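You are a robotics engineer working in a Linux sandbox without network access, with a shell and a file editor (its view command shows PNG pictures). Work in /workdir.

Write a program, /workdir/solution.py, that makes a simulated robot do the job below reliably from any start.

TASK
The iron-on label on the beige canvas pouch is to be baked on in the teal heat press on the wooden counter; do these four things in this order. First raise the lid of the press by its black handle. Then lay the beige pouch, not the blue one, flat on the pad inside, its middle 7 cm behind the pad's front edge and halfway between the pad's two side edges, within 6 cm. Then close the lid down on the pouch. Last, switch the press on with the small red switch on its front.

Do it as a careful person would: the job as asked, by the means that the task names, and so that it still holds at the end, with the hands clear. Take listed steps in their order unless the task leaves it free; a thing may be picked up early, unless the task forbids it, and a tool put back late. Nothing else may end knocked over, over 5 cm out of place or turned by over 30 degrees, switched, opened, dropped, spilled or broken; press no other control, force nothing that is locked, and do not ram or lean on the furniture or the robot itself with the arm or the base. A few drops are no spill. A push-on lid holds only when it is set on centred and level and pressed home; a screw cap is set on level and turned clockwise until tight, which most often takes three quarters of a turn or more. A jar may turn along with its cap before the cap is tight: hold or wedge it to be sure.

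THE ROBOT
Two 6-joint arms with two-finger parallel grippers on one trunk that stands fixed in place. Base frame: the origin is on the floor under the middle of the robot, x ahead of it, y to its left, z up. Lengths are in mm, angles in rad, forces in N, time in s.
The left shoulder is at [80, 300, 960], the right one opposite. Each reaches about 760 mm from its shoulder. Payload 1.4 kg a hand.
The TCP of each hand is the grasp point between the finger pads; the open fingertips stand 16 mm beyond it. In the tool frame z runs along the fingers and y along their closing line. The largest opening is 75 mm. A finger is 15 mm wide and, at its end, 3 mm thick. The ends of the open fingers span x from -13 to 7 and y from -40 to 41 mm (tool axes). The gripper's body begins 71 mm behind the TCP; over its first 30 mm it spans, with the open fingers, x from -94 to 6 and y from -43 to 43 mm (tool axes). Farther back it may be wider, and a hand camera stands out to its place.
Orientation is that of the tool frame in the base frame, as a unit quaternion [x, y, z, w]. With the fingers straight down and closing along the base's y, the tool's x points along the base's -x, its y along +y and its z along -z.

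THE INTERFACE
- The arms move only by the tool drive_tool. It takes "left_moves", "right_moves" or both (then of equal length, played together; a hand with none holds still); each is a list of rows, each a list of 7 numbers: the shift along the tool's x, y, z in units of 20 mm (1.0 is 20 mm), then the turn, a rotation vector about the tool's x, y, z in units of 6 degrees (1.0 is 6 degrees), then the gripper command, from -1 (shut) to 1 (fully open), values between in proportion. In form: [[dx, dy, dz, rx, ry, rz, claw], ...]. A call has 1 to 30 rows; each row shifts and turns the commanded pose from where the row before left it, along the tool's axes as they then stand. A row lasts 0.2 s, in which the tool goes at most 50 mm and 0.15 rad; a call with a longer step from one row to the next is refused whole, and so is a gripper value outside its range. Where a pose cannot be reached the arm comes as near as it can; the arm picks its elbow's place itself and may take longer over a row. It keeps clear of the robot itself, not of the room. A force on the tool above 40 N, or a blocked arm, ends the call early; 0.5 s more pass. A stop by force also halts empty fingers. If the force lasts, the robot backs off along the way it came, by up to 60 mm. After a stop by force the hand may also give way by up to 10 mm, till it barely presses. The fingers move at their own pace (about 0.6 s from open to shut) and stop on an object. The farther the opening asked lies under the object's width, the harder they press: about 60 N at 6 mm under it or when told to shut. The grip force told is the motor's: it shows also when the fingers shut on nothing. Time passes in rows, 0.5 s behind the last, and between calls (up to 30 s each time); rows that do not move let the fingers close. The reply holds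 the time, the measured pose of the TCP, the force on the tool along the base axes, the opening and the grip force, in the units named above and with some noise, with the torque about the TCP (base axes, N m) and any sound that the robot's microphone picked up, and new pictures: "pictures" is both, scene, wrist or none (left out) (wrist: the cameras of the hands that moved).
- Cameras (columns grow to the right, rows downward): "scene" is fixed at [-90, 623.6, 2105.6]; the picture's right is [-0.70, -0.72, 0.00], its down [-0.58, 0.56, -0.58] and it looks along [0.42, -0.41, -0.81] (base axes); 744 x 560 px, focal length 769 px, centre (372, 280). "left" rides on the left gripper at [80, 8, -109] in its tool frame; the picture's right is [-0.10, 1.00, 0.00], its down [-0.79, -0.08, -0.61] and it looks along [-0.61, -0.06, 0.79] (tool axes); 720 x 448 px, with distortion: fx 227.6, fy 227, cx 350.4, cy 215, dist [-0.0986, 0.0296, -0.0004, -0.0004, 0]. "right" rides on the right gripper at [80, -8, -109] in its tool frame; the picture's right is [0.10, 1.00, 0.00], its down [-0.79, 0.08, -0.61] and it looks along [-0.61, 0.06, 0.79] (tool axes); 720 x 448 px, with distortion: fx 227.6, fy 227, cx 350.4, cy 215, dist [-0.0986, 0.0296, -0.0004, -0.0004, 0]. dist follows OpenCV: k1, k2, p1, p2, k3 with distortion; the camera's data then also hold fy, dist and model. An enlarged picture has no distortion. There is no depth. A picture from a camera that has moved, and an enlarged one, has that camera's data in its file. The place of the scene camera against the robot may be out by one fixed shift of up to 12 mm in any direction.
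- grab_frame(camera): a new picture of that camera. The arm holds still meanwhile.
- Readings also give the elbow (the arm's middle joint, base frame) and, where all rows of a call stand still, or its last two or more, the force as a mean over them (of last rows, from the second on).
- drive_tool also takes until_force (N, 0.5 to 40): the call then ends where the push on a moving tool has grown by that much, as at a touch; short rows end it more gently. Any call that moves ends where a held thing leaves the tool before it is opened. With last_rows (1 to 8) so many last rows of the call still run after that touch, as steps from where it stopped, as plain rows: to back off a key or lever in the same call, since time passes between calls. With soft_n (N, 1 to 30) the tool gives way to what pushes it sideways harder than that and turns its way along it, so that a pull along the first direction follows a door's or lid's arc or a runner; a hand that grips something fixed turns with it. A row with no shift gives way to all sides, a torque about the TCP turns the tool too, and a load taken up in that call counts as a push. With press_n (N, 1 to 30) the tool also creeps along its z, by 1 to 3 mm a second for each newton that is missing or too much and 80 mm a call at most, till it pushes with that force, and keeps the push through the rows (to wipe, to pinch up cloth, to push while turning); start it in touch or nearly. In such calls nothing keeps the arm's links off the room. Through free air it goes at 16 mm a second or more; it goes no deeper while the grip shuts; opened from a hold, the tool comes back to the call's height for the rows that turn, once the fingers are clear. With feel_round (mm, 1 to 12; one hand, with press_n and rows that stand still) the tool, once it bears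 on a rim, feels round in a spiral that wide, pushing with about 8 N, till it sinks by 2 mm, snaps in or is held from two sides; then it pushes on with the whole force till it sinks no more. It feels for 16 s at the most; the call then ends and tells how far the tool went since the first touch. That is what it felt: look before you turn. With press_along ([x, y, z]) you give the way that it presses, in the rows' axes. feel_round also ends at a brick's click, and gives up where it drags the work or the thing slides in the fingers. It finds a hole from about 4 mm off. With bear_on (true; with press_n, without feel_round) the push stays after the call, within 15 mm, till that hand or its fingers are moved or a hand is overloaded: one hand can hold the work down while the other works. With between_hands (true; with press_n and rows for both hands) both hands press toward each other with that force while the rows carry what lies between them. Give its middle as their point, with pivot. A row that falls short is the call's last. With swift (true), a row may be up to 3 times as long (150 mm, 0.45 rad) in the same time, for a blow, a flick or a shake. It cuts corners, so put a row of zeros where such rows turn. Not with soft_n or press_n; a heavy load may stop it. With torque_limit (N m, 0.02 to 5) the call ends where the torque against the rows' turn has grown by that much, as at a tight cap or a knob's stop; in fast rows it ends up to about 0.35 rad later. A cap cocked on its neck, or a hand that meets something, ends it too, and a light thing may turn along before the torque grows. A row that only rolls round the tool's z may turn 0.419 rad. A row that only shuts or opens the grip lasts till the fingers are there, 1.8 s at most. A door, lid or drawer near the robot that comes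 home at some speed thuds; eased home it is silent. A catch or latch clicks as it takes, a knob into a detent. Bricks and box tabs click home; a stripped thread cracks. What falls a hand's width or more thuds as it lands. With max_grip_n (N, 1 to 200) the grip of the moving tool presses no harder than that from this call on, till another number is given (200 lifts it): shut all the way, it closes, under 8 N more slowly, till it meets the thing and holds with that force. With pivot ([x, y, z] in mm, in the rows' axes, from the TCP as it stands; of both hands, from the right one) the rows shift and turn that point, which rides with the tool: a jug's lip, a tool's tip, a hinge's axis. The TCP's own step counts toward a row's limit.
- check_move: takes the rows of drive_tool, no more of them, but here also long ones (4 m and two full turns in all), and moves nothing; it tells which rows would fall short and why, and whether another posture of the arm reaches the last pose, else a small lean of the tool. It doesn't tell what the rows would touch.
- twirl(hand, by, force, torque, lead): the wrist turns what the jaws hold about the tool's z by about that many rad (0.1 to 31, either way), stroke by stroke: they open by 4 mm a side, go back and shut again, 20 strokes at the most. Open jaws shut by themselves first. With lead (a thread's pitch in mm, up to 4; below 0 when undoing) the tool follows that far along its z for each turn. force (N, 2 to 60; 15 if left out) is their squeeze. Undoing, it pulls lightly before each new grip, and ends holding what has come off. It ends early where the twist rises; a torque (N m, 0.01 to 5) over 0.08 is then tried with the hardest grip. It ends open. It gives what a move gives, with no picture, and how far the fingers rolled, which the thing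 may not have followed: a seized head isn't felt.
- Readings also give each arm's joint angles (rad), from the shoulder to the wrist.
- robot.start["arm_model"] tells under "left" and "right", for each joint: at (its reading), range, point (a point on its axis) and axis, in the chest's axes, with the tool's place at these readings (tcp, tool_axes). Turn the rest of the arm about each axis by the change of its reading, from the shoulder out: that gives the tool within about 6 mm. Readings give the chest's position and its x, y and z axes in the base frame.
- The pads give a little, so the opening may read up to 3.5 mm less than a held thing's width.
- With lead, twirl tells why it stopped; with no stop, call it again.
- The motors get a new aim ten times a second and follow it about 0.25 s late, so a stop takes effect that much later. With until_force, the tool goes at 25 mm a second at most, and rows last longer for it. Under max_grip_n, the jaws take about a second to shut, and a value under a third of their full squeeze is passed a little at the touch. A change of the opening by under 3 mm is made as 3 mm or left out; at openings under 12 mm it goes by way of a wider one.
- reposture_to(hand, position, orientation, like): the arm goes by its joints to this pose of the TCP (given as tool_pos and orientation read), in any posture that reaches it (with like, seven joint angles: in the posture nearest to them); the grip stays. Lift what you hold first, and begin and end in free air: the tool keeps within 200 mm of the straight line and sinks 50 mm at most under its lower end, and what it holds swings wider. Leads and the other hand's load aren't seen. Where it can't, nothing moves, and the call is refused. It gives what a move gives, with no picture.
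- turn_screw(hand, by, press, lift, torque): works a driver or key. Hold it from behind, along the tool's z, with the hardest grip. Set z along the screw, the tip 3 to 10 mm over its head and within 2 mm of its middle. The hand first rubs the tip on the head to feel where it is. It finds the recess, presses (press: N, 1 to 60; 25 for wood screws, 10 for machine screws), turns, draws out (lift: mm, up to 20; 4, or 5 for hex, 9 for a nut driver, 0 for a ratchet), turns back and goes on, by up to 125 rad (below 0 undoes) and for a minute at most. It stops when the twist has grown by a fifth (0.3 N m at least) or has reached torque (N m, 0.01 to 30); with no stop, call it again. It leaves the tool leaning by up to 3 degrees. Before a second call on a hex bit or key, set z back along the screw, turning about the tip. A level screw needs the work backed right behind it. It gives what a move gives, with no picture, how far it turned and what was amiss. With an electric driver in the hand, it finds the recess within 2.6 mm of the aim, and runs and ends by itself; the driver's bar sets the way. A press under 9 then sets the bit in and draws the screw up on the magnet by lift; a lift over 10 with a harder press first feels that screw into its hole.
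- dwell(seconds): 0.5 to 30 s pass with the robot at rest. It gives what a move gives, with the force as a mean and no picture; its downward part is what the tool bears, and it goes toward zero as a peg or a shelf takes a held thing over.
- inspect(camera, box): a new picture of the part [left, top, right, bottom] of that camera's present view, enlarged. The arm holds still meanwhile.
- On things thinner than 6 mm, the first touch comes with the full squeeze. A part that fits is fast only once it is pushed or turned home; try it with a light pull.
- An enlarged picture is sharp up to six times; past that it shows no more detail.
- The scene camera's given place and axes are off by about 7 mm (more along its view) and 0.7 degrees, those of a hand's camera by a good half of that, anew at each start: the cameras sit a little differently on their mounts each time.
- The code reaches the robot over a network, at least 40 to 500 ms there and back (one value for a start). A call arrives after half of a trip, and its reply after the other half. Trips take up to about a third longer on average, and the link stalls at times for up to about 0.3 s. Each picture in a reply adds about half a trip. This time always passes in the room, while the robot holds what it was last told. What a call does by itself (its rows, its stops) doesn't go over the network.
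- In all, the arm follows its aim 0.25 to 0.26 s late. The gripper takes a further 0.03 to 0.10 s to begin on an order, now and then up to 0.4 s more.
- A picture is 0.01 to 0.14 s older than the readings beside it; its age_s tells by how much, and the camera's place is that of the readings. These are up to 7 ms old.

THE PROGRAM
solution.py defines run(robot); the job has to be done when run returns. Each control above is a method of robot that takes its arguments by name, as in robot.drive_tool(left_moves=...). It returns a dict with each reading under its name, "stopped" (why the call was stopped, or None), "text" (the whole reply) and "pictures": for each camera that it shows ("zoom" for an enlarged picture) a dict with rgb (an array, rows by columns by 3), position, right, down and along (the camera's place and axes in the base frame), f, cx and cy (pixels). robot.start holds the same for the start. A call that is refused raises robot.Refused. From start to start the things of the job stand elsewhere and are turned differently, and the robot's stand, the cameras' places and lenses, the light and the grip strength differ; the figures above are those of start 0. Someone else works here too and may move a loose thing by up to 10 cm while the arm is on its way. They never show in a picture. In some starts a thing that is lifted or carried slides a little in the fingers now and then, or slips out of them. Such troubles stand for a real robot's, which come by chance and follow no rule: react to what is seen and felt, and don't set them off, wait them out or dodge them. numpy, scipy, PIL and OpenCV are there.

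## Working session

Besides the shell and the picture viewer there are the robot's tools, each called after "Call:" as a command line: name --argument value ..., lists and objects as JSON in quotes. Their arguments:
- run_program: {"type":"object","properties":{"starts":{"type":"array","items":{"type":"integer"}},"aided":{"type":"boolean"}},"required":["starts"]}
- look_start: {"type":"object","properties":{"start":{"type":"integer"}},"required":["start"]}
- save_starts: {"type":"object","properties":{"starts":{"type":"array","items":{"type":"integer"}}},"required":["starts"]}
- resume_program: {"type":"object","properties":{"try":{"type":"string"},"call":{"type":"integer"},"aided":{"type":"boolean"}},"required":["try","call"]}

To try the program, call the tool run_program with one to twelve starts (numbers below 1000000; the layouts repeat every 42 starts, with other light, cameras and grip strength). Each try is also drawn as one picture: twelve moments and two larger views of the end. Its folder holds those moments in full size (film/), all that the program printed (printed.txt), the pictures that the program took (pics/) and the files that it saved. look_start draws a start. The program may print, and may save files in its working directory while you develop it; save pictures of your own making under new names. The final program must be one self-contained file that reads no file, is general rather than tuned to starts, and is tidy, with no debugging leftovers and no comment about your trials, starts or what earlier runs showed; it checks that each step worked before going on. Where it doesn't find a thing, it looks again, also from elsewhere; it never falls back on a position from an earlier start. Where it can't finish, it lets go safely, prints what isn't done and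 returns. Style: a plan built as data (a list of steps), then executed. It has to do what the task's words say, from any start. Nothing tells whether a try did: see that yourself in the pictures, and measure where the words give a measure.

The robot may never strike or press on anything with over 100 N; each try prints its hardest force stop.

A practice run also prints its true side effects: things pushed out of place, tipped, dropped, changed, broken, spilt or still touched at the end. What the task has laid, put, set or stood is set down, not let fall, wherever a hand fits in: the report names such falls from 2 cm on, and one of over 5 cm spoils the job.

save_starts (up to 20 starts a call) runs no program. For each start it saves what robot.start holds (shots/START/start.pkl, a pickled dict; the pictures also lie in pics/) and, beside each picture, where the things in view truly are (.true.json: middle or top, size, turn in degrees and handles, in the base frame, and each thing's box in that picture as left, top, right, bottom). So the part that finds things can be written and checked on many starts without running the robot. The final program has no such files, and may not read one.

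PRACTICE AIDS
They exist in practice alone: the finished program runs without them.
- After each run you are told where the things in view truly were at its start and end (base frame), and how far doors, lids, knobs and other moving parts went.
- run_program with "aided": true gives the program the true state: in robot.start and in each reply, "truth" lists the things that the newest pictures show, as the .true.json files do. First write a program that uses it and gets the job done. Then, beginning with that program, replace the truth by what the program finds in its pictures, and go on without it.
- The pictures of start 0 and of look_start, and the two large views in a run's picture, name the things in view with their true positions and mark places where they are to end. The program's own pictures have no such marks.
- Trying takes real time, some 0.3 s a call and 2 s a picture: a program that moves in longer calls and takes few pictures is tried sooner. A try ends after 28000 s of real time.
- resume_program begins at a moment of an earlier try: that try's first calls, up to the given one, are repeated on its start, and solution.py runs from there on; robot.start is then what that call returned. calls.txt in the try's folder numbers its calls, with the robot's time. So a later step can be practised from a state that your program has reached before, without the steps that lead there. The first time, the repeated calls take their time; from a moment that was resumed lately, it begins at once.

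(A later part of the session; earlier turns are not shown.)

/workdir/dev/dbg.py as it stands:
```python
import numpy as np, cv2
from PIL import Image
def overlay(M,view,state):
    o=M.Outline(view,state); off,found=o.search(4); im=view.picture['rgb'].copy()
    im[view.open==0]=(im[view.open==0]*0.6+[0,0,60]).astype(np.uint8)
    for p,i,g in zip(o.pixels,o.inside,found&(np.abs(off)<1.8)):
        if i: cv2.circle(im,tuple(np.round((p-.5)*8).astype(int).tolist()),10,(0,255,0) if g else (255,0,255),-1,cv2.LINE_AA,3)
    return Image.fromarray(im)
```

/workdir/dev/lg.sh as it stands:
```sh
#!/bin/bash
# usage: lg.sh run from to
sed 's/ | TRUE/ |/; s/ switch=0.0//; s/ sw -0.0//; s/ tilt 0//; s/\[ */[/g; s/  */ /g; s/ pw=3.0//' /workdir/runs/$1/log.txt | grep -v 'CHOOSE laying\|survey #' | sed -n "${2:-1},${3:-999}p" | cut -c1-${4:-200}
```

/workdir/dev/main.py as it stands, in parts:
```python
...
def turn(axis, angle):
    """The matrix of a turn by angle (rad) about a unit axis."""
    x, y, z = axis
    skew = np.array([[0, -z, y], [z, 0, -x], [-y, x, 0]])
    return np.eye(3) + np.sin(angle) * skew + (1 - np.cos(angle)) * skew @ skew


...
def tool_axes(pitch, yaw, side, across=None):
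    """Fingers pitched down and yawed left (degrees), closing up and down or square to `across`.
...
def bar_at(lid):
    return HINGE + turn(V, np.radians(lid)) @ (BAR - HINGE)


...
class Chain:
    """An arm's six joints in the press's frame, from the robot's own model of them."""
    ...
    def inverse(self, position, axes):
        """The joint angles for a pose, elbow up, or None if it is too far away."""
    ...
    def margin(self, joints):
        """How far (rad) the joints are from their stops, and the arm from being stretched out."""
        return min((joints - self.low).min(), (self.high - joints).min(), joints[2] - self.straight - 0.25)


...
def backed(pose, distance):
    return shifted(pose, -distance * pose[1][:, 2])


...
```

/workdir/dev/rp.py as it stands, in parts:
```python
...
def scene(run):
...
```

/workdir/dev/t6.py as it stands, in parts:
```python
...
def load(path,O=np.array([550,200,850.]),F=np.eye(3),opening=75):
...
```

```bash
cd /workdir; sed -n 960,1340p dev/main.py
```

```text
                self.look(move.arm)
            except Setback:
                self.tried[plan.__name__, key] += 2
                raise
            looked = move.arm
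        raise Setback("the view keeps changing")

    def pouch(self):
        if "pouch_u" not in self.state:
            raise Setback("the pouch is not where it was")
        return pouch_pose(self.state)


# ------------------------------------------------------------------------------------- steps

def shifted(pose, shift):
    return pose[0] + shift, pose[1]


def backed(pose, distance):
    return shifted(pose, -distance * pose[1][:, 2])


def swing_lid(cell, target):
    """Take the handle between the jaws and lead it round the hinge to the target angle."""
    way = np.sign(target - cell.state["lid"])
    depth = 4 if way > 0 else 9

    def on_bar(lid, side, yaw, pitch, tipping, v):
        axes = turn(V, np.radians(tipping * lid / LID_AIM)) @ tool_axes(pitch, yaw, side, across=V)
        return bar_at(lid) + v * V + depth * axes[:, 2], axes

    def handle(arm, side, yaw, pitch, tipping, v):
        lids = np.linspace(cell.state["lid"], target, 4)
        poses = [on_bar(lid, side, yaw, pitch, tipping, v) for lid in lids]
        cost = (yaw / 45) ** 2 + (v / 50) ** 2 + (LID_AIM - tipping) / 60 + ((pitch - 15) / 30) ** 2
        return Move(cost, arm, 56, [backed(poses[0], 90), *poses, backed(poses[-1], 80)], [lids[0], *lids, lids[-1]])

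    def tangent(lid):
        return way * unit(np.cross(V, bar_at(lid) - HINGE))

    def lid_in_hand():
        return np.degrees(angle_about(V, BAR - HINGE, arm.pose[0] - offset - HINGE))

    def lead_to(end, step):
        lids = np.linspace(lid_in_hand(), end, 8)
        error = arm.pose[0] - on_bar(lids[0], *key[1:])[0]
        arm.follow([shifted(on_bar(lid, *key[1:]), error) for lid in lids], step, [LID_DRAG * tangent(lid) for lid in lids])

    keys = list(itertools.product(cell.arms, (1, -1), range(-45, 46, 15), (0, 10, 20, 30), (-40, -20, 0, 20), (-25, 0, 25)))
    key, move = cell.approach(handle, keys)
    arm = move.arm
    arm.reach(backed(move.poses[1], 45), tolerance=5)
    cell.look(arm)
    if way < 0 and cell.state["lid"] > LID_OPEN and "pouch_u" in cell.state and not pouch_is_laid(cell, GOAL_ALLOWED):
        raise Undone("the pouch has been moved")
    move = handle(*key)
    arm.way_back = [], move.opening, [-75 * move.poses[1][1][:, 2]]
    arm.reach(move.poses[1], step=8, tolerance=4)
    arm.grip(0, force=20)
    if abs(arm.read("width") - BAR_WIDTH) > 6:
        raise Setback("the handle is not between the fingers")
    offset = arm.pose[0] - bar_at(cell.state["lid"])
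    if way > 0:
        for force in CATCH_FORCES:
            if lid_in_hand() < 3:
                arm.push(force * (tangent(0) + 0.4 * U), 12)
        if lid_in_hand() < 3:
            raise Setback("the lid does not come free")
    arm.way_back = [], move.opening, [-75 * move.poses[-1][1][:, 2]]
    if way > 0:
        lead_to((lid_in_hand() + target) / 2, 20)
        lead_to(target, 14)
    else:
        for lid in (28, 8):
            if lid_in_hand() > lid:
                lead_to(lid, 20)
        lead_to(target, 5)
        arm.push(SHUTTING_FORCE * tangent(0), 5)
    arm.push(np.zeros(3), 20)
    cell.state["lid"] = lid_in_hand()
    arm.let_go()
    cell.look(arm)


def search_pouch(cell):
    """If the pouch is not in view, clear the view; then look from above, part by part of the counter."""
    if "pouch_u" not in cell.state:
        clear_hands(cell)
    for spot in SEARCH_SPOTS:
        def gaze(arm, side, yaw, pitch, distance):
            pose = np.array(spot, float), tool_axes(pitch, yaw, side)
            return Move(((pitch - 45) / 20) ** 2 + (distance / 300), arm, 0,
                        [shifted(backed(pose, distance), -40 * pose[1][:, 0])])

        if "pouch_u" in cell.state:
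            return
        cell.approach(gaze, list(itertools.product(cell.arms, (1, -1), range(-60, 61, 20), (30, 45, 60), (220, 300))))
    cell.pouch()


def slide_pouch(cell, destination):
    """Press the shut fingers on the pouch's middle and slide it along what it lies on."""
    def stroke(arm, side, yaw, pitch):
        centre, _ = cell.pouch()
        axes = tool_axes(pitch, yaw, side)
        touch = centre + (POUCH_HALF[2] + 2) * W - axes @ (-3, 0, FINGER_TIP), axes
        end = shifted(touch, np.r_[destination - centre[:2], 0])
        cost = ((pitch - 59) / 20) ** 2 + (yaw / 70) ** 2
        return Move(cost, arm, 0, [shifted(backed(touch, 100), 50 * W), touch, end, shifted(backed(end, 100), 50 * W)])

    level = cell.state["pouch_w"]
    key, move = cell.approach(stroke, list(itertools.product(cell.arms, (1, -1), range(-60, 61, 15), SLIDE_PITCHES)))
    arm = move.arm
    arm.reach(shifted(move.poses[1], 30 * W), step=20, tolerance=6)
    before = cell.pouch()[0]
    cell.look(arm)
    if np.linalg.norm(cell.pouch()[0] - before) > 15 or cell.state["pouch_w"] != level:
        raise Setback("the pouch has been moved")
    _, touch, end, away = stroke(*key).poses
    arm.way_back = [], 0, [60 * W]
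    arm.reach(shifted(touch, 10 * W))
    press, none = -SLIDE_PRESS * W, np.zeros(3)
    arm.follow([touch, touch, end, end, shifted(end, 25 * W)], 7,
               [none, press, press + SLIDE_DRAG * unit(end[0] - touch[0]), none, none])
    arm.way_back = None
    arm.follow([away])
    cell.look(arm)


def pinch_pose(centre, axes, edge, side, yaw, pitch, v):
    """Jaws round the part of a pouch that overhangs the counter, and how far they overlap it."""
    tool = tool_axes(pitch, yaw, side)
    ahead = turn(W, np.radians(yaw)) @ U
    corners = np.array([(-13, 0, FINGER_TIP), (7, 0, FINGER_TIP)]) @ tool.T
    position = np.array([edge - EDGE_GAP - corners[:, 0].max(), centre[1] + v, centre[2]])
    local, backward = (position + corners - centre) @ axes[:, :2], -ahead @ axes[:, :2]
    if (np.abs(local) > POUCH_HALF[:2] - 8).any():
        return None, 0
    overlap = ((POUCH_HALF[:2] - np.sign(backward) * local) / np.maximum(np.abs(backward), 1e-6)).min()
    far_end = (centre - position) @ ahead + np.abs(ahead @ axes) @ POUCH_HALF
    return (position + far_end * np.tan(np.radians(pitch)) * W, tool), overlap


def laying_poses(hold, side, yaw, pitch):
    """Above and on the pad for a pouch held at `hold` (tool axes), and how far it stays short of the goal."""
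    tool = tool_axes(pitch, yaw, side)
    tips = np.array([(-13, 0, FINGER_TIP), (7, 0, FINGER_TIP)]) @ tool[0]
    u, v = GOAL - tool[:2] @ hold
    short = max(0, u + tips.max() + PAD_GAP - PAD_FRONT)
    w = PAD_TOP + POUCH_HALF[2] + (hold[2] + POUCH_HALF[0]) * np.sin(np.radians(pitch))
    down = np.array([u - short, v, w]), tool
    free = np.array([u - short, v, PAD_TOP + POUCH_HALF[2] + 4]), tool
    return [shifted(down, CARRY_HEIGHT * W), down, free, shifted(free, -90 * turn(W, np.radians(yaw)) @ U)], short


def best_laying(cell, arm, side, hold):
    def laying(yaw, pitch):
        poses, short = laying_poses(hold, side, yaw, pitch)
        return Move((short / 30) ** 2 + (pitch / 5) ** 2 + (yaw / 90) ** 2, arm, 34, poses)

    return cell.choose(laying, list(itertools.product(range(-60, 61, 10), (0, 4, 8))))


def pinching(cell, centre, arm, side, yaw, pitch, v):
    """The move that takes a pouch lying at centre by its overhang and lifts it over the counter."""
    pose, overlap = pinch_pose(centre, cell.pouch()[1], cell.state["edge"], side, yaw, pitch, v)
    if overlap < 20:
        return None
    hold = (centre - pose[0]) @ tool_axes(0, yaw, side)
    cost = (max(0, 32 - overlap) / 8) ** 2 + (pitch / 5) ** 2 + (hold[0] / 45) ** 2 + (yaw / 60) ** 2
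    lifts = [shifted(pose, shift) for shift in ((0, 0, 15), (25, 0, 45), (60, 0, PAD_TOP + CARRY_HEIGHT))]
    return Move(cost, arm, 40, [shifted(backed(pose, 45), 120 * W), backed(pose, overlap + 20), pose, *lifts])


def carry_pouch(cell, pinch, keys):
    """Pinch the pouch's overhang, carry it over counter and press, and set it down on the pad."""
    key, move = cell.approach(pinch, keys)
    arm, side = key[:2]
    arm.reach(shifted(move.poses[1], 65 * W), step=20, tolerance=8)
    cell.look(arm)
    move = pinch(*key)
    if move is None:
        raise Setback("the pouch no longer overhangs there")
    _, before, at, *lifts = move.poses
    centre, axes = cell.pouch()
    level = np.r_[1, 1, 0] * (at[0] - centre) + centre - at[0]
    arm.reach(shifted(before, level))
    arm.way_back = [], move.opening, [before[0] - at[0]]
    arm.reach(shifted(at, level), step=8)
    arm.reach(at)
    arm.grip(0)
    if not EMPTY < arm.read("width") < 10:
        raise Setback("the pouch is not between the fingers")
    position, tool = arm.pose
    flat = tool_axes(0, np.degrees(np.arctan2(tool[1, 2], tool[0, 2])), side)
    hold = (centre - position) @ flat * (1, 0, 1)
    arm.load = hold + np.array(list(itertools.product((-1, 1), repeat=3))) * POUCH_HALF @ axes.T @ flat
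    cell.state = without_pouch(cell.state)
    arm.way_back = [lifts[0], at], move.opening, [before[0] - at[0]]
    _, _, laying = best_laying(cell, arm, side, hold)
    if laying is None:
        raise Setback("the pad is out of reach")
    arm.follow(lifts, 12)
    arm.way_back = [*lifts[::-1], at], move.opening, [before[0] - at[0]]
    above, down, free, clear = laying.poses
    arm.reach(above, step=20, tolerance=6)
    cell.look(arm)
    if arm.read("width") < EMPTY:
        raise Setback("the pouch has slipped out")
    arm.reach(above, tolerance=4)
    arm.way_back = [down], laying.opening, [free[0] - down[0], clear[0] - down[0]]
    arm.reach(down, step=6, tolerance=4)
    arm.let_go()
    arm.follow([shifted(arm.pose, 90 * W)])
    cell.look(arm)


def move_pouch(cell):
    """Bring the pouch one stage on: to the counter's edge, from there to the pad, there to the goal."""
    if cell.state["lid"] < LID_OPEN - 6:
        raise Undone("the lid has come down")
    search_pouch(cell)
    centre, axes = cell.pouch()
    if centre[2] > PAD_TOP:
        slide_pouch(cell, GOAL)
        return
    nominal = np.array([0, 0, 65.0])
    extra = {(arm, side): best_laying(cell, arm, side, nominal)[0] for arm in cell.arms for side in (1, -1)}
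    keys = [(*grip, *rest) for grip in extra if extra[grip] < np.inf
            for rest in itertools.product(range(-45, 46, 15), (0, 4, 8), range(-75, 76, 15))]

    def pinch_from(spot, arm, side, *rest):
        move = pinching(cell, cell.pouch()[0] if spot is None else np.array(spot), arm, side, *rest)
        if move is None:
            return None
        sliding = 0 if spot is None else SLIDE_COST + np.linalg.norm(spot - centre) / 100
        return move._replace(cost=move.cost + extra[arm, side] + sliding)

    def pinch(*key):
        return pinch_from(None, *key)

    along, across = np.abs(axes[:2]) @ POUCH_HALF
    inside = np.clip(along - 55, *SAFE_INSIDE)
    spots = [(cell.state["edge"] + inside, v, centre[2]) for v in np.arange(-175 - across, -470 + across, -25)]
    _, key, _ = cell.choose(pinch_from, [(spot, *key) for spot in [None, *spots] for key in keys])
    if key is None:
        raise Setback("no arm can take the pouch")
    if key[0] is None:
        carry_pouch(cell, pinch, keys)
    else:
        slide_pouch(cell, np.array(key[0][:2]))


def read_switch(cell, arm):
    view, match = cell.look(arm)
    scores = [Outline(view, {**match.state, "switch": angle}).agreement(correction_in(match.state), 3)
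              for angle in (0.0, SWITCH_ON)]
    if abs(scores[1] - scores[0]) > 2:
        cell.state["switch"] = SWITCH_ON * np.argmax(scores)


def flip_switch(cell):
    """Slip the lower fingertip under the switch's lever and lift it."""
    opening = 64

    def shovel(arm, side, yaw, pitch):
        axes = tool_axes(pitch, yaw, side)
        tip = axes @ (-3, 0, FINGER_TIP) - (opening / 2 + 3) * np.sign(axes[2, 1]) * axes[:, 1]
        under = np.array([-7 - 10 * abs(np.sin(np.radians(yaw))), SWITCH_PIVOT[1], 5]) - tip, axes
        ahead = turn(W, np.radians(yaw)) @ U
        cost = ((pitch - 22) / 6) ** 2 + (yaw / 20) ** 2
        return Move(cost, arm, opening, [shifted(under, 35 * W - 70 * ahead), shifted(under, -32 * ahead), under,
                                         shifted(under, 24 * W)])

    key, move = cell.approach(shovel, list(itertools.product(cell.arms, (1, -1), range(-30, 31, 10), (18, 22, 26))))
    arm, (back, before, under, _) = move.arm, move.poses
    arm.reach(shifted(before, 8 * W))
    read_switch(cell, arm)
    if switch_is_on(cell):
        arm.follow([back])
        return
    arm.reach(before, tolerance=2.5)
    arm.way_back = [], opening, [(back[0] - under[0]) * (1, 1, 0)]
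    arm.reach(under, step=6, tolerance=3.5)
    clicks = cell.clicks
    for lift in SWITCH_LIFTS:
        if cell.clicks == clicks:
            arm.follow([shifted(under, lift * W)], 4, [SWITCH_FORCE * W])
    arm.let_go()
    read_switch(cell, arm)


def clear_hands(cell):
    for arm in cell.arms:
        arm.let_go()
    for arm in cell.arms:
        arm.park()
    cell.survey()


def lid_is_open(cell):
    return cell.state["lid"] > LID_OPEN


def pouch_is_laid(cell, tolerance=GOAL_AIMED):
    if "pouch_u" not in cell.state:
        return False
    centre, _ = cell.pouch()
    return centre[2] > PAD_TOP and np.linalg.norm(centre[:2] - GOAL) < tolerance


def lid_is_shut(cell):
    return cell.state["lid"] < LID_SHUT


def switch_is_on(cell):
    return cell.state["switch"] == SWITCH_ON


def hands_are_clear(cell):
    return all(arm.is_parked() for arm in cell.arms)


Step = namedtuple("Step", "name is_done act attempts")

PLAN = [
    Step("raise the lid", lid_is_open, partial(swing_lid, target=LID_AIM), 5),
    Step("lay the beige pouch on the pad", pouch_is_laid, move_pouch, 14),
    Step("close the lid", lid_is_shut, partial(swing_lid, target=0.0), 5),
    Step("switch the press on", switch_is_on, flip_switch, 6),
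    Step("take the hands away", hands_are_clear, clear_hands, 3),
]


def carry_out(cell, step):
    """Attempt a step until it is seen to be done; whether it is."""
    troubled = False
    for _ in range(step.attempts):
        try:
            if troubled:
                troubled = False
                clear_hands(cell)
            if step.is_done(cell):
                return True
            step.act(cell)
        except (Setback, cell.robot.Refused) as reason:
            print(f"{step.name}: {reason}; looking again")
            troubled = True
    return step.is_done(cell)


def execute(cell, plan):
    """Carry out the steps in their order, going back to one that has come undone; those left undone."""
    done, returns = 0, 3
    while done < len(plan) and returns >= 0:
        try:
            if not carry_out(cell, plan[done]):
                break
            done += 1
        except Undone as reason:
            print(f"{plan[done].name}: {reason}; going back a step")
            done, returns = done - 1, returns - 1
    return plan[done:-1] + ([] if carry_out(cell, plan[-1]) else plan[-1:])


def run(robot):
    try:
        left = execute(Cell(robot), PLAN)
    except (Setback, robot.Refused) as reason:
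        print(f"stopping: {reason}")
        left = PLAN
    print("not done: " + ", ".join(step.name for step in left) if left else "all steps are done")
```

```bash
cd /workdir; dev/lg.sh 025_start25 1 60 220; cat dev/rp.py dev/fake.py
```

```text
===== raise the lid
CHOOSE handle inf None None cpu 1.1
!!! raise the lid: no arm can reach it; looking again
 SETTLE #4 left dt 4.3 moved [-0. 0.1 0. ] [0. 0. 0.] dj [-0.1 0. 0. 0. 0. 0. ] fk-read [-0.3 -0.4 -0.6] [0.1 0.1 -0.1]
 #5 l t=9 foll/travel p [-332.9 379.1 241.5] err [-0. -1. 0.1] [0.3 -0.5 -0. ] w 75.0 F [1. 2. 4.] lead [-0.4 -0.2 -0.1 0. 0.1 -0. ] m 0.92 | lid -0.0 pouch [54. -295. 3.] yaw 64
 SETTLE #6 right dt 0.8 moved [0. 0. 0.] [0. 0. 0.] dj [0. 0. 0. 0. 0. 0.] fk-read [0. -0.2 -0.1] [-0. 0.1 0. ]
 #7 r t=14 foll/travel p [-314.9 -680.5 244.6] err [0.1 3.2 3.1] [-0.1 -0.5 0.1] w 75.0 F [1. 0. 2.] lead [-0.7 -0.2 0.6 -0.8 -0.5 -0.3] m 0.92 | lid -0.0 pouch [54. -295. 3.] yaw 64
CHOOSE handle inf None None cpu 1.1
!!! raise the lid: no arm can reach it; looking again
CHOOSE handle inf None None cpu 1.1
!!! raise the lid: no arm can reach it; looking again
CHOOSE handle inf None None cpu 1.2
!!! raise the lid: no arm can reach it; looking again
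CHOOSE handle inf None None cpu 1.2
!!! raise the lid: no arm can reach it; looking again
===== take the hands away
!!! not done: raise the lid, lay the beige pouch on the pad, close the lid, switch the press on
"""load pictures of a run"""
import sys, json, glob, numpy as np
sys.path.insert(0,'/workdir/dev')
import main as M
from PIL import Image
from dbg import overlay
np.set_printoptions(precision=1,suppress=True,linewidth=220)
def pic(path):
    d=json.load(open(path.replace('.png','.json'))); d={k:(np.array(v) if isinstance(v,list) else v) for k,v in d.items()}
    d['rgb']=np.array(Image.open(path).convert('RGB')); return d
def scene(run):
    fs=sorted(glob.glob(f'/workdir/runs/{run}/pics/*scene.png'))
    O,A=M.find_press(pic(fs[1]))
    def view(f):
        p=pic(f); return M.View(p,(p['position']-O)@A,A.T@M.camera_axes(p),M.MIDDLE)
    st={"lid":0.,"switch":0.,"edge":-70.}
    fit=M.refine(view(fs[2]),st,st,M.camera_spread(10,1),(7,5,4,3)).state
    return fs,view,fit,O,A
"""offline kinematic stand-in: perfect arms, no pictures; checks planning only"""
import sys; sys.offline=1
import pickle, json, numpy as np, io
import wrap; M=wrap.M
from scipy.spatial.transform import Rotation as Rot
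class Refused(Exception): pass
class Fake:
    Refused=Refused
    def __init__(s,i):
        s.start=pickle.load(open(f'/workdir/shots/{i}/start.pkl','rb')); s.r=dict(s.start); d={}
        for c in ('left','right','scene'):
            for x in json.load(open(f'/workdir/shots/{i}/pics/000_{c}.true.json'))['things']:
                if x['name']!='canvas pouch' or c=='scene': d[x['name']]=x
        l=d['heat press lid']; v=M.unit(l['axis']); u=np.array([v[1],-v[0],0]); s.O=np.array(l['handles'][0])+30*u-170*M.W; s.A=np.column_stack([u,v,M.W])
        p=d['canvas pouch']; s.pouch=(np.array(p['centre'])-s.O)@s.A; s.yaw=p['yaw']-np.degrees(np.arctan2(u[1],u[0])); s.lid=0.; s.sw=0.
        s.ch={h:M.Chain(s.start,h,np.zeros(3),np.eye(3)) for h in ('left','right')}; s.t=0; s.hold=None
    def drive_tool(s,**kw):
        for h in ('left','right'):
            rows=kw.get(h+'_moves')
            if not rows: continue
            p=np.array(s.r[h+'_tool_pos']); R=Rot.from_quat(s.r[h+'_orientation']).as_matrix(); c=s.ch[h]; arm=[a for a in s.cell.arms if a.hand==h][0]
            for r in rows:
                assert np.linalg.norm(r[:3])*20<=50 and np.radians(6*np.linalg.norm(r[3:6]))<=0.15
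                p0=p; p=p+R@r[:3]*20; R=R@Rot.from_rotvec(np.radians(6*np.array(r[3:6]))).as_matrix(); s.t+=0.2
                q=c.inverse(p,R)
                if q is None or c.margin(q)<0: print('   ***** out of reach',h,q)
                P=(p-s.O)@s.A; RR=s.A.T@R; tip=P+16*RR[:,2]; w=(r[6]+1)*37.5
                if w<1:
                    if s.hold is None and np.linalg.norm((P-M.bar_at(s.lid))*[1,0,1])<22 and abs(P[1])<60: s.hold=('bar',np.linalg.norm(0))
                    elif s.hold is None and abs(RR[2,2])<0.3 and abs(P[2]-s.pouch[2])<30 and np.linalg.norm(P-s.pouch)<140 and s.r[h+'_width']>30: s.hold=('pouch',(s.pouch-P)@RR,s.yaw-np.degrees(np.arctan2(RR[1,2],RR[0,2])))
                    elif s.hold is None and tip[2]<s.pouch[2]-10 and np.linalg.norm(tip-s.pouch)<70 and abs(RR[2,2])>0.4: s.pouch=s.pouch+((p-p0)@s.A)*[1,1,0]
                elif s.hold:
                    if s.hold[0]=='pouch': s.pouch[2]=78 if s.pouch[1]>-140 else 3
                    s.hold=None
                if s.hold and s.hold[0]=='bar': s.lid=max(0,np.degrees(M.angle_about(M.V,M.BAR-M.HINGE,P-M.HINGE)))
                if s.hold and s.hold[0]=='pouch': s.pouch=P+RR@s.hold[1]; s.yaw=s.hold[2]+np.degrees(np.arctan2(RR[1,2],RR[0,2]))
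                if abs(w-64)<1 and abs(P[1]+120)<30 and P[0]>-25 and P[2]>55 and P[2]<80: s.sw=40.
                s.r[h+'_width']=w if not s.hold else (19 if s.hold[0]=='bar' else 3.5)
            j=np.array(s.r[h+'_joint angles']); j[c.moving]=q
            s.r.update({h+'_tool_pos':p.tolist(),h+'_orientation':Rot.from_matrix(R).as_quat().tolist(),h+'_joint angles':j.tolist()})
        s.t+=0.7
        return {**s.r,'stopped':None,'text':'','time_s':s.t}
def init(self,robot):
    self.robot,self.readings,self.clicks=robot,dict(robot.start),0; self.origin,self.frame=robot.O,robot.A; robot.cell=self
    self.arms=[M.Arm(self,h) for h in ('left','right')]; self.tried=M.Counter(); self.survey()
    rng=np.random.default_rng(SEED)
def survey(self):
    r=self.robot; self.state={'lid':r.lid,'switch':r.sw,'edge':-70.}
    if not (r.hold and r.hold[0]=='pouch'): self.state.update(zip(M.POUCH_KEYS,[*r.pouch,r.yaw]))
def look(self,arm,*a,**k): self.survey(); wrap.log('LOOK',wrap.st(self.state))
M.Cell.__init__=init; M.Cell.survey=survey; M.Cell.look=look; M.read_switch=lambda cell,arm: cell.survey(); SEED=0
if __name__=='__main__':
    for i in sys.argv[1:]:
        print('######## start',i); f=Fake(int(i)); M.run(f); print('time',f.t)
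```

```bash
cd /workdir/dev; head -c 1500 ../runs/025_start25/log.txt; ls ../runs/025_start25 ../runs/025_start25/pics; cat > t10.py <<'E'
from rp import *
fs,view,fit,O,A=scene('025_start25'); print(O,np.degrees(np.arctan2(A[1,0],A[0,0])),fit)
E
OMP_NUM_THREADS=1 python t10.py; ls ../shots; python -c "
import json
for x in json.load(open('/workdir/shots/25/pics/000_scene.true.json'))['things']: print(x)"
```

```text
  survey #3 True lid=-0.0 switch=0.0 pu=54.0 pv=-294.2 pw=3.0 pyaw=64.1  | TRUE lid -0.0 sw -0.0 pouch [  54. -295.    3.] yaw 64 tilt 0
===== raise the lid
CHOOSE handle inf None None cpu 1.1
!!! raise the lid: no arm can reach it; looking again
  SETTLE #4 left dt 4.3 moved [-0.   0.1  0. ] [0. 0. 0.] dj [-0.1  0.   0.   0.   0.   0. ] fk-read [-0.3 -0.4 -0.6] [ 0.1  0.1 -0.1]
  #5 l t=9 foll/travel p [-332.9  379.1  241.5] err [-0.  -1.   0.1] [ 0.3 -0.5 -0. ] w 75.0 F [1. 2. 4.] lead [-0.4 -0.2 -0.1  0.   0.1 -0. ] m 0.92  | TRUE lid -0.0 sw -0.0 pouch [  54. -295.    3.] yaw 64 tilt 0
  SETTLE #6 right dt 0.8 moved [0. 0. 0.] [0. 0. 0.] dj [0. 0. 0. 0. 0. 0.] fk-read [ 0.  -0.2 -0.1] [-0.   0.1  0. ]
  #7 r t=14 foll/travel p [-314.9 -680.5  244.6] err [0.1 3.2 3.1] [-0.1 -0.5  0.1] w 75.0 F [1. 0. 2.] lead [-0.7 -0.2  0.6 -0.8 -0.5 -0.3] m 0.92  | TRUE lid -0.0 sw -0.0 pouch [  54. -295.    3.] yaw 64 tilt 0
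  survey #8 True lid=-0.0 switch=0.0 pu=54.0 pv=-294.2 pw=3.0 pyaw=64.1  | TRUE lid -0.0 sw -0.0 pouch [  54. -295.    3.] yaw 64 tilt 0
CHOOSE handle inf None None cpu 1.1
!!! raise the lid: no arm can reach it; looking again
  survey #9 True lid=-0.0 switch=0.0 pu=54.0 pv=-294.2 pw=3.0 pyaw=64.1  | TRUE lid -0.0 sw -0.0 pouch [  54. -295.    3.] yaw 64 tilt 0
CHOOSE handle inf None None cpu 1.1
!!! raise the lid: no arm can reach it; looking again
  survey #10 True lid=-0.0 switch=0.0 pu=54.0 pv=-294.2 pw=3.0 pyaw=64.1  | TRUE lid -0.0 sw -0.0 pouch [  54. -295.  ../runs/025_start25:
calls.txt
film
film.png
log.txt
pics
printed.txt
solution.py

../runs/025_start25/pics:
000_left.json
000_left.png
000_right.json
000_right.png
000_scene.json
000_scene.png
001_scene.json
001_scene.png
002_scene.json
002_scene.png
003_scene.json
003_scene.png
010_scene.json
010_scene.png
011_scene.json
011_scene.png
012_scene.json
012_scene.png
013_scene.json
013_scene.png
[570.8 146.2 854.3] -0.9625261532528838 {'shift_u': np.float64(0.06438059743053505), 'shift_v': np.float64(0.020726596548319834), 'shift_w': np.float64(0.0685883620803622), 'turn_u': np.float64(-0.03438496701572083), 'turn_v': np.float64(0.22313611999560676), 'turn_w': np.float64(0.0005572051881760458), 'lid': 0.0, 'switch': 0.0, 'edge': -70.0}
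0
1
10
11
12
13
14
15
16
17
18
19
2
20
21
22
23
24
25
26
27
28
29
3
30
31
32
33
34
35
36
37
38
39
4
40
41
42
5
50
6
7
8
9
{'name': 'heat press lid', 'centre': [706.0, 150.0, 957.0], 'handles': [[520.0, 150.0, 1020.0]], 'moves': 'turns', 'axis': [0.0, 1.0, 0.0], 'pivot': [910.0, 150.0, 980.0], 'now': -0.0, 'shut_open': [0.0, 55.0], 'box': [419, 246, 650, 383]}
{'name': 'canvas pouch', 'centre': [604.0, -145.0, 853.0], 'size': [180.0, 150.0, 6.0], 'yaw': 64.0, 'tilt': 0, 'foot_top_z': [850.0, 856.0], 'box': [388, 407, 516, 530]}
{'name': 'heat press power switch', 'centre': [539.0, 30.0, 874.0], 'handles': [[534.0, 30.0, 872.0]], 'moves': 'turns', 'axis': [0.0, 1.0, 0.0], 'pivot': [550.0, 30.0, 878.0], 'now': -0.0, 'shut_open': [0.0, 40.0], 'box': [421, 368, 432, 375]}
{'name': 'tumble dryer start button', 'centre': [504.0, 415.0, 760.0], 'handles': [[502.0, 415.0, 760.0]], 'moves': 'slides', 'axis': [1.0, 0.0, 0.0], 'now': -0.0, 'shut_open': [0.0, 2.0]}
{'name': 'heat press heat dial', 'centre': [540.0, 100.0, 882.0], 'handles': [[534.0, 100.0, 882.0]], 'moves': 'turns', 'axis': [1.0, 0.0, 0.0], 'pivot': [550.0, 100.0, 882.0], 'now': 0.0, 'shut_open': [0.0, 180.0], 'box': [425, 337, 437, 349]}
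{'name': 'tumble dryer power button', 'centre': [504.0, 520.0, 760.0], 'handles': [[502.0, 520.0, 760.0]], 'moves': 'slides', 'axis': [1.0, 0.0, 0.0], 'now': -0.0, 'shut_open': [0.0, 2.0]}
{'name': 'mug', 'centre': [650.0, 470.0, 897.0], 'size': [116.0, 78.0, 95.0], 'yaw': -90.0, 'tilt': 0, 'foot_top_z': [850.0, 945.0], 'handles': [[650.0, 416.0, 905.0]], 'box': [481, 212, 518, 259]}
{'name': 'creased cotton square', 'centre': [680.0, -510.0, 865.0], 'corners': [[551.0, -633.0, 864.0], [809.0, -632.0, 865.0], [810.0, -385.0, 864.0], [552.0, -385.0, 867.0]], 'top_z': 878.0, 'own_corners': [[552.0, -385.0, 867.0], [551.0, -633.0, 864.0], [809.0, -632.0, 865.0], [810.0, -385.0, 864.0]], 'lies_open': 0.99}
{'name': 'wool pressing mat', 'centre': [680.0, -510.0, 856.0], 'size': [380.0, 340.0, 13.0], 'yaw': -90.0, 'tilt': 0, 'foot_top_z': [850.0, 863.0], 'box': [369, 551, 414, 560]}
{'name': 'heat press', 'centre': [755.0, 150.0, 910.0], 'size': [300.0, 410.0, 120.0], 'yaw': -90.0, 'tilt': 0, 'foot_top_z': [850.0, 970.0], 'box': [430, 277, 672, 428]}
{'name': 'tumble dryer program dial', 'centre': [496.0, 675.0, 776.0], 'handles': [[494.0, 675.0, 776.0]], 'moves': 'turns', 'axis': [1.0, 0.0, 0.0], 'pivot': [506.0, 675.0, 776.0], 'now': -0.0, 'shut_open': [0.0, 315.0], 'box': [437, 233, 442, 240]}
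{'name': 'kettle switch', 'centre': [803.0, 483.0, 888.0], 'handles': [[799.0, 480.0, 892.0]], 'moves': 'turns', 'axis': [0.5, -0.87, 0.0], 'pivot': [837.0, 502.0, 888.0], 'now': 0.0, 'shut_open': [0.0, 14.0], 'box': [554, 245, 576, 254]}
```

```bash
cd /workdir/dev; cat > t11.py <<'E'
import sys,pickle,itertools,numpy as np
import main as M
from main import *
np.set_printoptions(precision=2,suppress=True,linewidth=200)
start=pickle.load(open('/workdir/shots/25/start.pkl','rb'))
print([start['arm_model']['left'][k] for k in ('range','at')]); print(start['chest position'])
def on_bar(lid, side, yaw, pitch, tipping, v,depth=4,AIM=53):
    axes = turn(V, np.radians(tipping * lid / AIM)) @ tool_axes(pitch, yaw, side, across=V)
    return bar_at(lid) + v * V + depth * axes[:, 2], axes
for O in ([550,150,850],[570.8,146.2,854.3],[585,150,860]):
  for hand in ('left','right'):
    ch=Chain(start,hand,np.array(O,float),np.eye(3))
    res=[]
    for key in itertools.product((1,-1),range(-45,46,15),(-10,0,10,20,30),(-60,-50,-40,-30,-20,0,20),(-45,-25,0,25,45)):
        lids=np.linspace(0,53,4); poses=[on_bar(l,*key) for l in lids]; poses=[backed(poses[0],90),*poses,backed(poses[-1],80)]
        js=[ch.inverse(*p) for p in poses]
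        if any(j is None for j in js): continue
        ms=[ch.margin(j) for j in js]
        res.append((min(ms),key,np.array(ms)))
    res.sort(key=lambda r:-r[0])
    print(O,hand,len(res))
    for r in res[:3]: print('   ',r)
    old=[r for r in res if r[1][2]>=0 and r[1][3] in (-40,-20,0,20) and abs(r[1][4])<=25]
    for r in old[:2]: print('  old',r)
E
OMP_NUM_THREADS=1 python t11.py; grep -h "CHOOSE handle" ../runs/02[05]_*/log.txt | awk '{print $3,$4,$5,$6,$7,$8,$9,$13}' | sort | uniq -c | sort -k2 -n | tail -25
```

```text
[[[-2.58309, 3.01942], [-1.53589, 2.05949], [0.0, 0.0], [0.03491, 3.05433], [-1.53589, 1.53589], [0.03491, 3.10669], [-2.05949, 2.05949]], [-0.00401, 0.46513, 0.0, 1.62612, 1.04126, 1.56486, -0.00454]]
[0.1, -0.2, 959.9]
[550, 150, 850] left 493
    (np.float64(0.4210947934315856), (1, -30, 20, -50, 45), array([0.53, 0.57, 0.51, 0.46, 0.42, 0.45]))
    (np.float64(0.4200323850744814), (1, -30, 30, -60, 45), array([0.57, 0.62, 0.54, 0.47, 0.42, 0.45]))
    (np.float64(0.3956050634087389), (-1, 0, 20, -50, 45), array([0.4 , 0.42, 0.48, 0.52, 0.42, 0.56]))
  old (np.float64(0.3876150404281795), (1, -30, 10, -40, 25), array([0.39, 0.54, 0.48, 0.43, 0.39, 0.44]))
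  old (np.float64(0.3757705848342683), (-1, 0, 10, -40, 25), array([0.38, 0.44, 0.5 , 0.55, 0.39, 0.58]))
[550, 150, 850] right 0
[570.8, 146.2, 854.3] left 87
    (np.float64(0.1173053619073976), (1, -30, 30, -60, 45), array([0.57, 0.62, 0.54, 0.47, 0.12, 0.44]))
    (np.float64(0.11056552258240715), (1, -30, 20, -50, 45), array([0.54, 0.57, 0.51, 0.46, 0.11, 0.45]))
    (np.float64(0.10676076649536337), (-1, 15, 30, -60, 45), array([0.22, 0.32, 0.43, 0.53, 0.11, 0.63]))
  old (np.float64(0.042028403680575144), (1, -30, 10, -40, 25), array([0.47, 0.54, 0.48, 0.43, 0.04, 0.44]))
  old (np.float64(0.03474483815882867), (-1, 0, 10, -40, 25), array([0.43, 0.44, 0.5 , 0.55, 0.03, 0.58]))
[570.8, 146.2, 854.3] right 0
[585, 150, 860] left 0
[585, 150, 860] right 0
      1 2.91 (left 1 -15 20 -40 0) 0.39
      1 2.92 (left -1 0 20 -40 0) 0.39
      1 2.92 (left -1 15 20 -40 0) 0.35
      1 2.92 (left -1 15 20 -40 0) 0.37
      1 2.93 (left 1 -15 20 -40 0) 0.39
      1 2.93 (left 1 -15 20 -40 0) 0.43
      1 2.94 (left -1 0 0 -20 0) 0.27
      1 2.94 (right -1 30 10 -20 0) 0.32
      1 2.95 (left 1 -15 20 -40 0) 0.40
      1 2.97 (left -1 15 0 -20 0) 0.30
      1 3.03 (left -1 15 0 -20 0) 0.29
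      1 3.15 (right -1 30 10 -20 -25) 0.36
      1 3.16 (right -1 30 10 -20 0) 0.27
      1 3.22 (left -1 15 20 -40 0) 0.27
      1 3.28 (left -1 15 0 -20 0) 0.24
      1 3.31 (left -1 15 0 -20 0) 0.24
      1 3.34 (left -1 15 0 -20 25) 0.27
      1 3.34 (left 1 -15 0 -20 0) 0.23
      1 3.37 (left -1 15 0 -20 25) 0.13
      1 3.53 (right -1 30 20 -40 0) 0.26
      1 3.56 (left -1 15 0 -20 25) 0.24
      1 3.66 (left -1 15 0 -20 0) 0.19
      1 4.28 (left -1 15 0 -20 25) 0.16
      1 4.71 (left -1 15 0 -20 25) 0.13
      1 4.90 (left -1 15 10 -40 25) 0.21
```

```bash
cd /workdir; n=$(dev/lg.sh 025_start27 | grep -n 'not between' | head -1 | cut -d: -f1); dev/lg.sh 025_start27 $((n-16)) $((n+8)) 230; echo; n=$(dev/lg.sh 025_start33 | grep -n 'not between' | head -1 | cut -d: -f1); dev/lg.sh 025_start33 $((n-16)) $((n+8)) 230
```

```text
 #38 r t=78 foll/slide_ p [-92. -291.2 156.3] err [1.3 0.7 4.4] [0.8 -0.4 -0.2] w 0.0 F [-1. -2. -3.] lead [0.7 -1.2 0.1 0.4 0.7 0.1] m 0.50 | lid 51.8 pouch [-16. -280. 3.] yaw 116
LOOK #40 right d [1. 8.2 -1.4 0.7 0.6 -0.3] tot [-23.7 5.3 -1.7] [4.7 -4.5 -3. ] good 176/193 label 40/40 lid=52.1 pu=-15.4 pv=-279.3 pyaw=116.0 | lid 51.8 pouch [-16. -280. 3.] yaw 116
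CHOOSE pinch_from 6.68 (None right -1 -15 4 30) base 4.02 margin 0.27 cpu 0.5
CHOOSE pinch 6.68 (right -1 -15 4 30) base 4.02 margin 0.27 cpu 0.2
 #41 r t=86 foll/travel p [-140.2 -237. 150. ] err [2. 0.7 9.6] [1.4 -0.4 -0.2] w 40.0 F [-0. 0. 1.] lead [0.8 -0.1 1.6 -2.4 0.7 -1.5] m 0.27 | lid 51.8 pouch [-16. -280. 3.] yaw 116
LOOK #43 right d [-8.6 -9.9 0.3 2.4 0.3 2. ] tot [-32.3 -4.6 -1.5] [7.1 -4.1 -1.1] good 107/151 label 40/40 lid=52.0 pu=-15.2 pv=-280.0 pyaw=115.9 | lid 51.8 pouch [-16. -280. 3.] yaw 116
CHOOSE pinch 6.29 (right -1 -15 4 30) base 4.09 margin 0.23 cpu 0.2
 #44 r t=89 foll/reach p [-141.5 -236.2 85.1] err [2.5 1.7 -0.4] [-0.2 -0. -0.3] w 40.0 F [-3. -2. 2.] lead [0.4 0.2 0.3 -0.9 0.6 -0.3] m 0.23 | lid 51.8 pouch [-16. -280. 3.] yaw 116
LOOK #46 right d [-2.1 -1.4 0.3 -0. 0.1 0.5] tot [-34.5 -6. -1.2] [7.2 -4. -0.6] good 107/156 label 39/40 lid=52.2 pu=-15.7 pv=-280.5 pyaw=116.2 | lid 51.8 pouch [-16. -280. 3.] yaw 116
 #47 r t=92 foll/reach p [-143.1 -237.8 6.3] err [2. 0.4 -0. ] [0.4 -0. -0.4] w 40.0 F [-3. -3. 2.] lead [0.4 0.7 0.2 -2. 0.5 -0.6] m 0.22 | lid 51.8 pouch [35. -298. 3.] yaw 116
 #48 r t=94 foll/reach p [-94.3 -252.1 2.8] err [4.6 -1.5 -0.2] [0.5 0.1 -0.9] w 40.0 F [-3. -2. 2.] lead [0.4 0.4 0.8 -2.4 -0.6 -1.4] m 0.32 | lid 51.8 pouch [75. -311. 3.] yaw 118
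 #49 r t=95 foll/reach p [-96.2 -251.3 1.3] err [2.7 -0.7 -1.7] [-0.4 0.4 0.1] w 40.0 F [2. 4. -3.] lead [0.6 -0.9 1.1 -1.8 -0.1 -0.9] m 0.33 | lid 51.8 pouch [75. -311. 3.] yaw 118
 #50 r t=96 foll/reach p [-98.4 -252.2 1.1] err [0.5 -1.7 -1.9] [-0.6 0.5 -0.3] w 40.0 F [1. -0. -2.] lead [0.8 -1.1 1.1 -2. 0.1 -0.8] m 0.32 | lid 51.8 pouch [75. -311. 3.] yaw 118
 #51 r t=97 foll/reach p [-99. -250.2 1.5] err [-0.1 0.3 -1.5] [-0.2 0.3 0.1] w 40.0 F [3. 2. -2.] lead [0.8 -1.2 1.2 -1.6 -0.3 -0.5] m 0.32 | lid 51.8 pouch [75. -311. 3.] yaw 118
 #52 r t=98 foll/reach p [-98.6 -250. 16.6] err [0.3 0.5 -0.7] [-0.7 0.5 0.1] w 40.0 F [4. 3. -3.] lead [0.6 -1.2 1.3 -0.7 -0.1 -0.5] m 0.32 | lid 51.8 pouch [75. -311. 3.] yaw 118
 #53 r t=99 grip/carry_ p [-99.1 -249.8 16.4] err [0. 0. 0.] [0. 0. 0.] w 0.0 F [3. 2. -3.] lead [0.5 -1.2 1.3 -0.9 -0.1 -0.5] m 0.32 | lid 51.8 pouch [75. -311. 3.] yaw 118
!!! lay the beige pouch on the pad: the pouch is not between the fingers; looking again
 #54 r t=100 grip/let_go p [-98.9 -250. 16.4] err [0. 0. 0.] [0. 0. 0.] w 40.0 F [1. 2. -2.] lead [0.6 -1.1 1.3 -0.9 -0.1 -0.5] m 0.32 | lid 51.8 pouch [75. -311. 3.] yaw 118
 #55 r t=101 let_/clear_ p [-144. -239.2 19.1] err [1.1 -1.6 -0.7] [-0.5 0.4 -0. ] w 40.0 F [3. 2. -4.] lead [0.8 -1.2 1. 0. 0.5 0.3] m 0.23 | lid 51.8 pouch [75. -311. 3.] yaw 118
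 #57 r t=110 foll/travel p [-333.5 -780. 254.6] err [-4. 2.5 4.7] [-0.5 -0. -1. ] w 40.0 F [3. -0. -0.] lead [-0.5 -0.1 -0.2 -0.5 -1.4 -0.7] m 0.92 | lid 51.8 pouch [75. -311. 3.] yaw 118
CHOOSE pinch_from 11.20 ((-25.1 -314.5 3.0) right -1 -15 8 15) base 9.71 margin 0.30 cpu 0.9
CHOOSE stroke 1.43 (right 1 15 54) base 0.11 margin 0.30 cpu 0.0
 #59 r t=117 foll/travel p [12.7 -329.1 150.7] err [4. -3. -1.1] [-0.2 0.6 -0.4] w 0.0 F [5. 2. 3.] lead [0.6 -1. 2.5 -1.5 0.3 0.2] m 0.31 | lid 51.8 pouch [75. -311. 3.] yaw 118
LOOK #61 right d [19.1 7.3 9.6 -4.2 -1.2 -2.1] tot [-15.4 1.2 8.4] [2.9 -5.4 -2.6] good 117/136 label 40/40 lid=51.8 pu=75.4 pv=-312.5 pyaw=117.5 | lid 51.8 pouch [75. -311. 3.] yaw 118
CHOOSE stroke 0.15 (right 1 15 54) base 0.11 margin 0.40 cpu 0.0

CHOOSE pinch 6.84 (right -1 -15 0 45) base 4.67 margin 0.09 cpu 0.1
 #44 r t=97 foll/reach p [-149.9 -275.9 66.7] err [-5.9 4.6 -1.3] [1. 0.8 0.7] w 39.9 F [0. 1. 3.] lead [-0.8 3.3 0.3 -9.5 0.1 -7.3] m 0.09 | lid 53.1 pouch [-20. -338. 3.] yaw 107
LOOK #46 right d [30.5 -0.8 -9.1 2.5 -2. 3.3] tot [56.1 -5.4 -9.5] [-4.9 -0. 4. ] good 87/149 label 30/40 lid=53.1 pu=-21.8 pv=-335.5 pyaw=106.5 | lid 53.1 pouch [-20. -338. 3.] yaw 107
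 #47 r t=101 foll/reach p [-151.9 -272.4 -8.7] err [-6.6 5.6 -11.7] [0. 3. 1.4] w 39.9 F [2. -2. 2.] lead [-0.9 -0.3 2.7 -9.1 2. -7.1] m 0.04 | lid 53.1 pouch [-20. -338. 3.] yaw 107
 #48 r t=103 foll/reach p [-150.3 -278.9 1.5] err [-5. -0.9 -1.5] [0.1 1.8 0.1] w 39.9 F [0. 3. -2.] lead [-1.4 -2.5 7. -20.8 0.9 -16.1] m 0.02 | lid 53.1 pouch [-20. -338. 3.] yaw 107
 #49 r t=104 foll/reach p [-148.9 -277. 6.1] err [-3.6 1. 3.1] [0.6 1.6 -0.1] w 39.9 F [0. 5. -2.] lead [-1.3 -3.4 9. -24.3 0.8 -18.4] m 0.02 | lid 53.1 pouch [-20. -338. 3.] yaw 107
 #50 r t=106 foll/reach p [-149. -277.1 8.7] err [-3.7 0.9 5.7] [0.3 1.6 0. ] w 39.9 F [0. 3. -1.] lead [-1.3 -2.6 7.8 -22. 0.8 -16.1] m 0.02 | lid 53.1 pouch [-20. -338. 3.] yaw 107
 #51 r t=108 foll/reach p [-105.1 -293.2 2.6] err [-6.1 -2.7 -0.4] [-5.3 2.4 -0. ] w 39.9 F [-7. -2. 4.] lead [-1.4 2.7 -1.5 -10.9 -0.4 -4.1] m 0.08 | lid 53.1 pouch [-20. -338. 3.] yaw 107
 #52 r t=110 foll/reach p [-100.8 -284.4 7.9] err [-1.8 6.1 4.9] [0.6 -0.1 0.2] w 39.9 F [-1. -2. 2.] lead [-1.3 2.1 -0. -4.2 -0.8 -2.9] m 0.07 | lid 53.1 pouch [-20. -338. 3.] yaw 107
 #53 r t=112 foll/reach p [-102.7 -287.3 2.8] err [-3.7 3.2 -0.2] [0.9 0.1 0.7] w 39.9 F [0. 1. 0.] lead [-1.4 2.1 0.2 -2.9 -0.6 -3.3] m 0.09 | lid 53.1 pouch [-23. -338. 18.] yaw 106 tilt 18
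 #54 r t=114 foll/reach p [-102.6 -287.6 1.1] err [-3.6 2.9 -1.9] [-0.1 0.7 0. ] w 39.9 F [-1. -2. 2.] lead [-1.3 2.4 -0. -8.6 0. -6.6] m 0.08 | lid 53.1 pouch [-21. -338. 3.] yaw 107
 #55 r t=114 foll/reach p [-103.1 -288.3 2.6] err [-4.1 2.2 -0.4] [-0.1 0.4 0.3] w 39.9 F [-0. -1. 1.] lead [-1.4 2.1 0.3 -4.9 -0.4 -3.9] m 0.08 | lid 53.1 pouch [-21. -338. 3.] yaw 107
 #56 r t=116 foll/reach p [-102.6 -287.8 2.6] err [-3.6 2.7 -0.4] [0.2 0.2 0.3] w 39.9 F [-2. -4. 3.] lead [-1.4 2. -0.5 -4.1 -0.6 -3.5] m 0.08 | lid 53.1 pouch [-21. -338. 3.] yaw 107
 #57 r t=117 foll/reach p [-102.3 -286.8 -1.3] err [-3.3 3.7 -4.3] [-0.3 0.7 0.2] w 39.9 F [-0. -1. -0.] lead [-1.3 2. 0.1 -8.5 -0.7 -6.5] m 0.08 | lid 53.1 pouch [-21. -338. 3.] yaw 107
 #58 r t=119 foll/reach p [-104.5 -291.1 -4.1] err [-5.5 -0.6 -7.1] [-1.2 1.1 0.2] w 39.9 F [-0. 0. -0.] lead [-1.4 2.1 -0. -7.8 -0.4 -6.1] m 0.08 | lid 53.1 pouch [-21. -338. 3.] yaw 107
 #59 r t=120 grip/carry_ p [-104.4 -291.3 -3.5] err [0. 0. 0.] [0. 0. 0.] w 0.0 F [-0. -0. 0.] lead [-1.4 2. -0.2 -6.9 -0.4 -5.6] m 0.08 | lid 53.1 pouch [-21. -338. 3.] yaw 107
!!! lay the beige pouch on the pad: the pouch is not between the fingers; looking again
 #60 r t=121 grip/let_go p [-104.4 -291.7 -2.7] err [0. 0. 0.] [0. 0. 0.] w 39.9 F [-2. -1. 1.] lead [-1.3 2. -0.4 -5.8 -0.4 -4.7] m 0.08 | lid 53.1 pouch [-21. -338. 3.] yaw 107
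 #61 r t=123 let_/clear_ p [-158.4 -275.5 -15. ] err [-7.7 3.7 -12.3] [-0.3 2.2 1. ] w 39.9 F [0. -3. -0.] lead [-1. -1. 1.4 -4.4 1.6 -3.8] m 0.03 | lid 53.1 pouch [-21. -338. 3.] yaw 107
 #63 r t=134 foll/travel p [-252. -830.7 232.1] err [-0.2 3.7 1.7] [-0. -0. 0.7] w 39.9 F [-2. -1. -1.] lead [-0.1 -0.5 0.7 -0.4 0.8 0.5] m 0.92 | lid 53.1 pouch [-21. -338. 3.] yaw 107
CHOOSE pinch_from 6.90 (None right -1 0 4 30) base 5.38 margin 0.27 cpu 0.6
CHOOSE pinch 6.90 (right -1 0 4 30) base 5.38 margin 0.27 cpu 0.1
 #66 r t=144 foll/travel p [-146.2 -305.7 139. ] err [-5.2 1.5 0.7] [-0.1 0.2 0.1] w 39.9 F [0. -0. 2.] lead [-0.7 1.3 0.7 -2.2 0.3 -1.3] m 0.27 | lid 53.1 pouch [-21. -338. 3.] yaw 107
LOOK #68 right d [-29.9 -4. 5.6 -2.5 1.4 -3. ] tot [26.2 -9.4 -3.8] [-7.3 1.6 1. ] good 132/150 label 40/40 lid=53.0 pu=-19.9 pv=-338.0 pyaw=107.0 | lid 53.1 pouch [-21. -338. 3.] yaw 107
CHOOSE pinch 6.17 (right -1 0 4 45) base 5.46 margin 0.23 cpu 0.1
```

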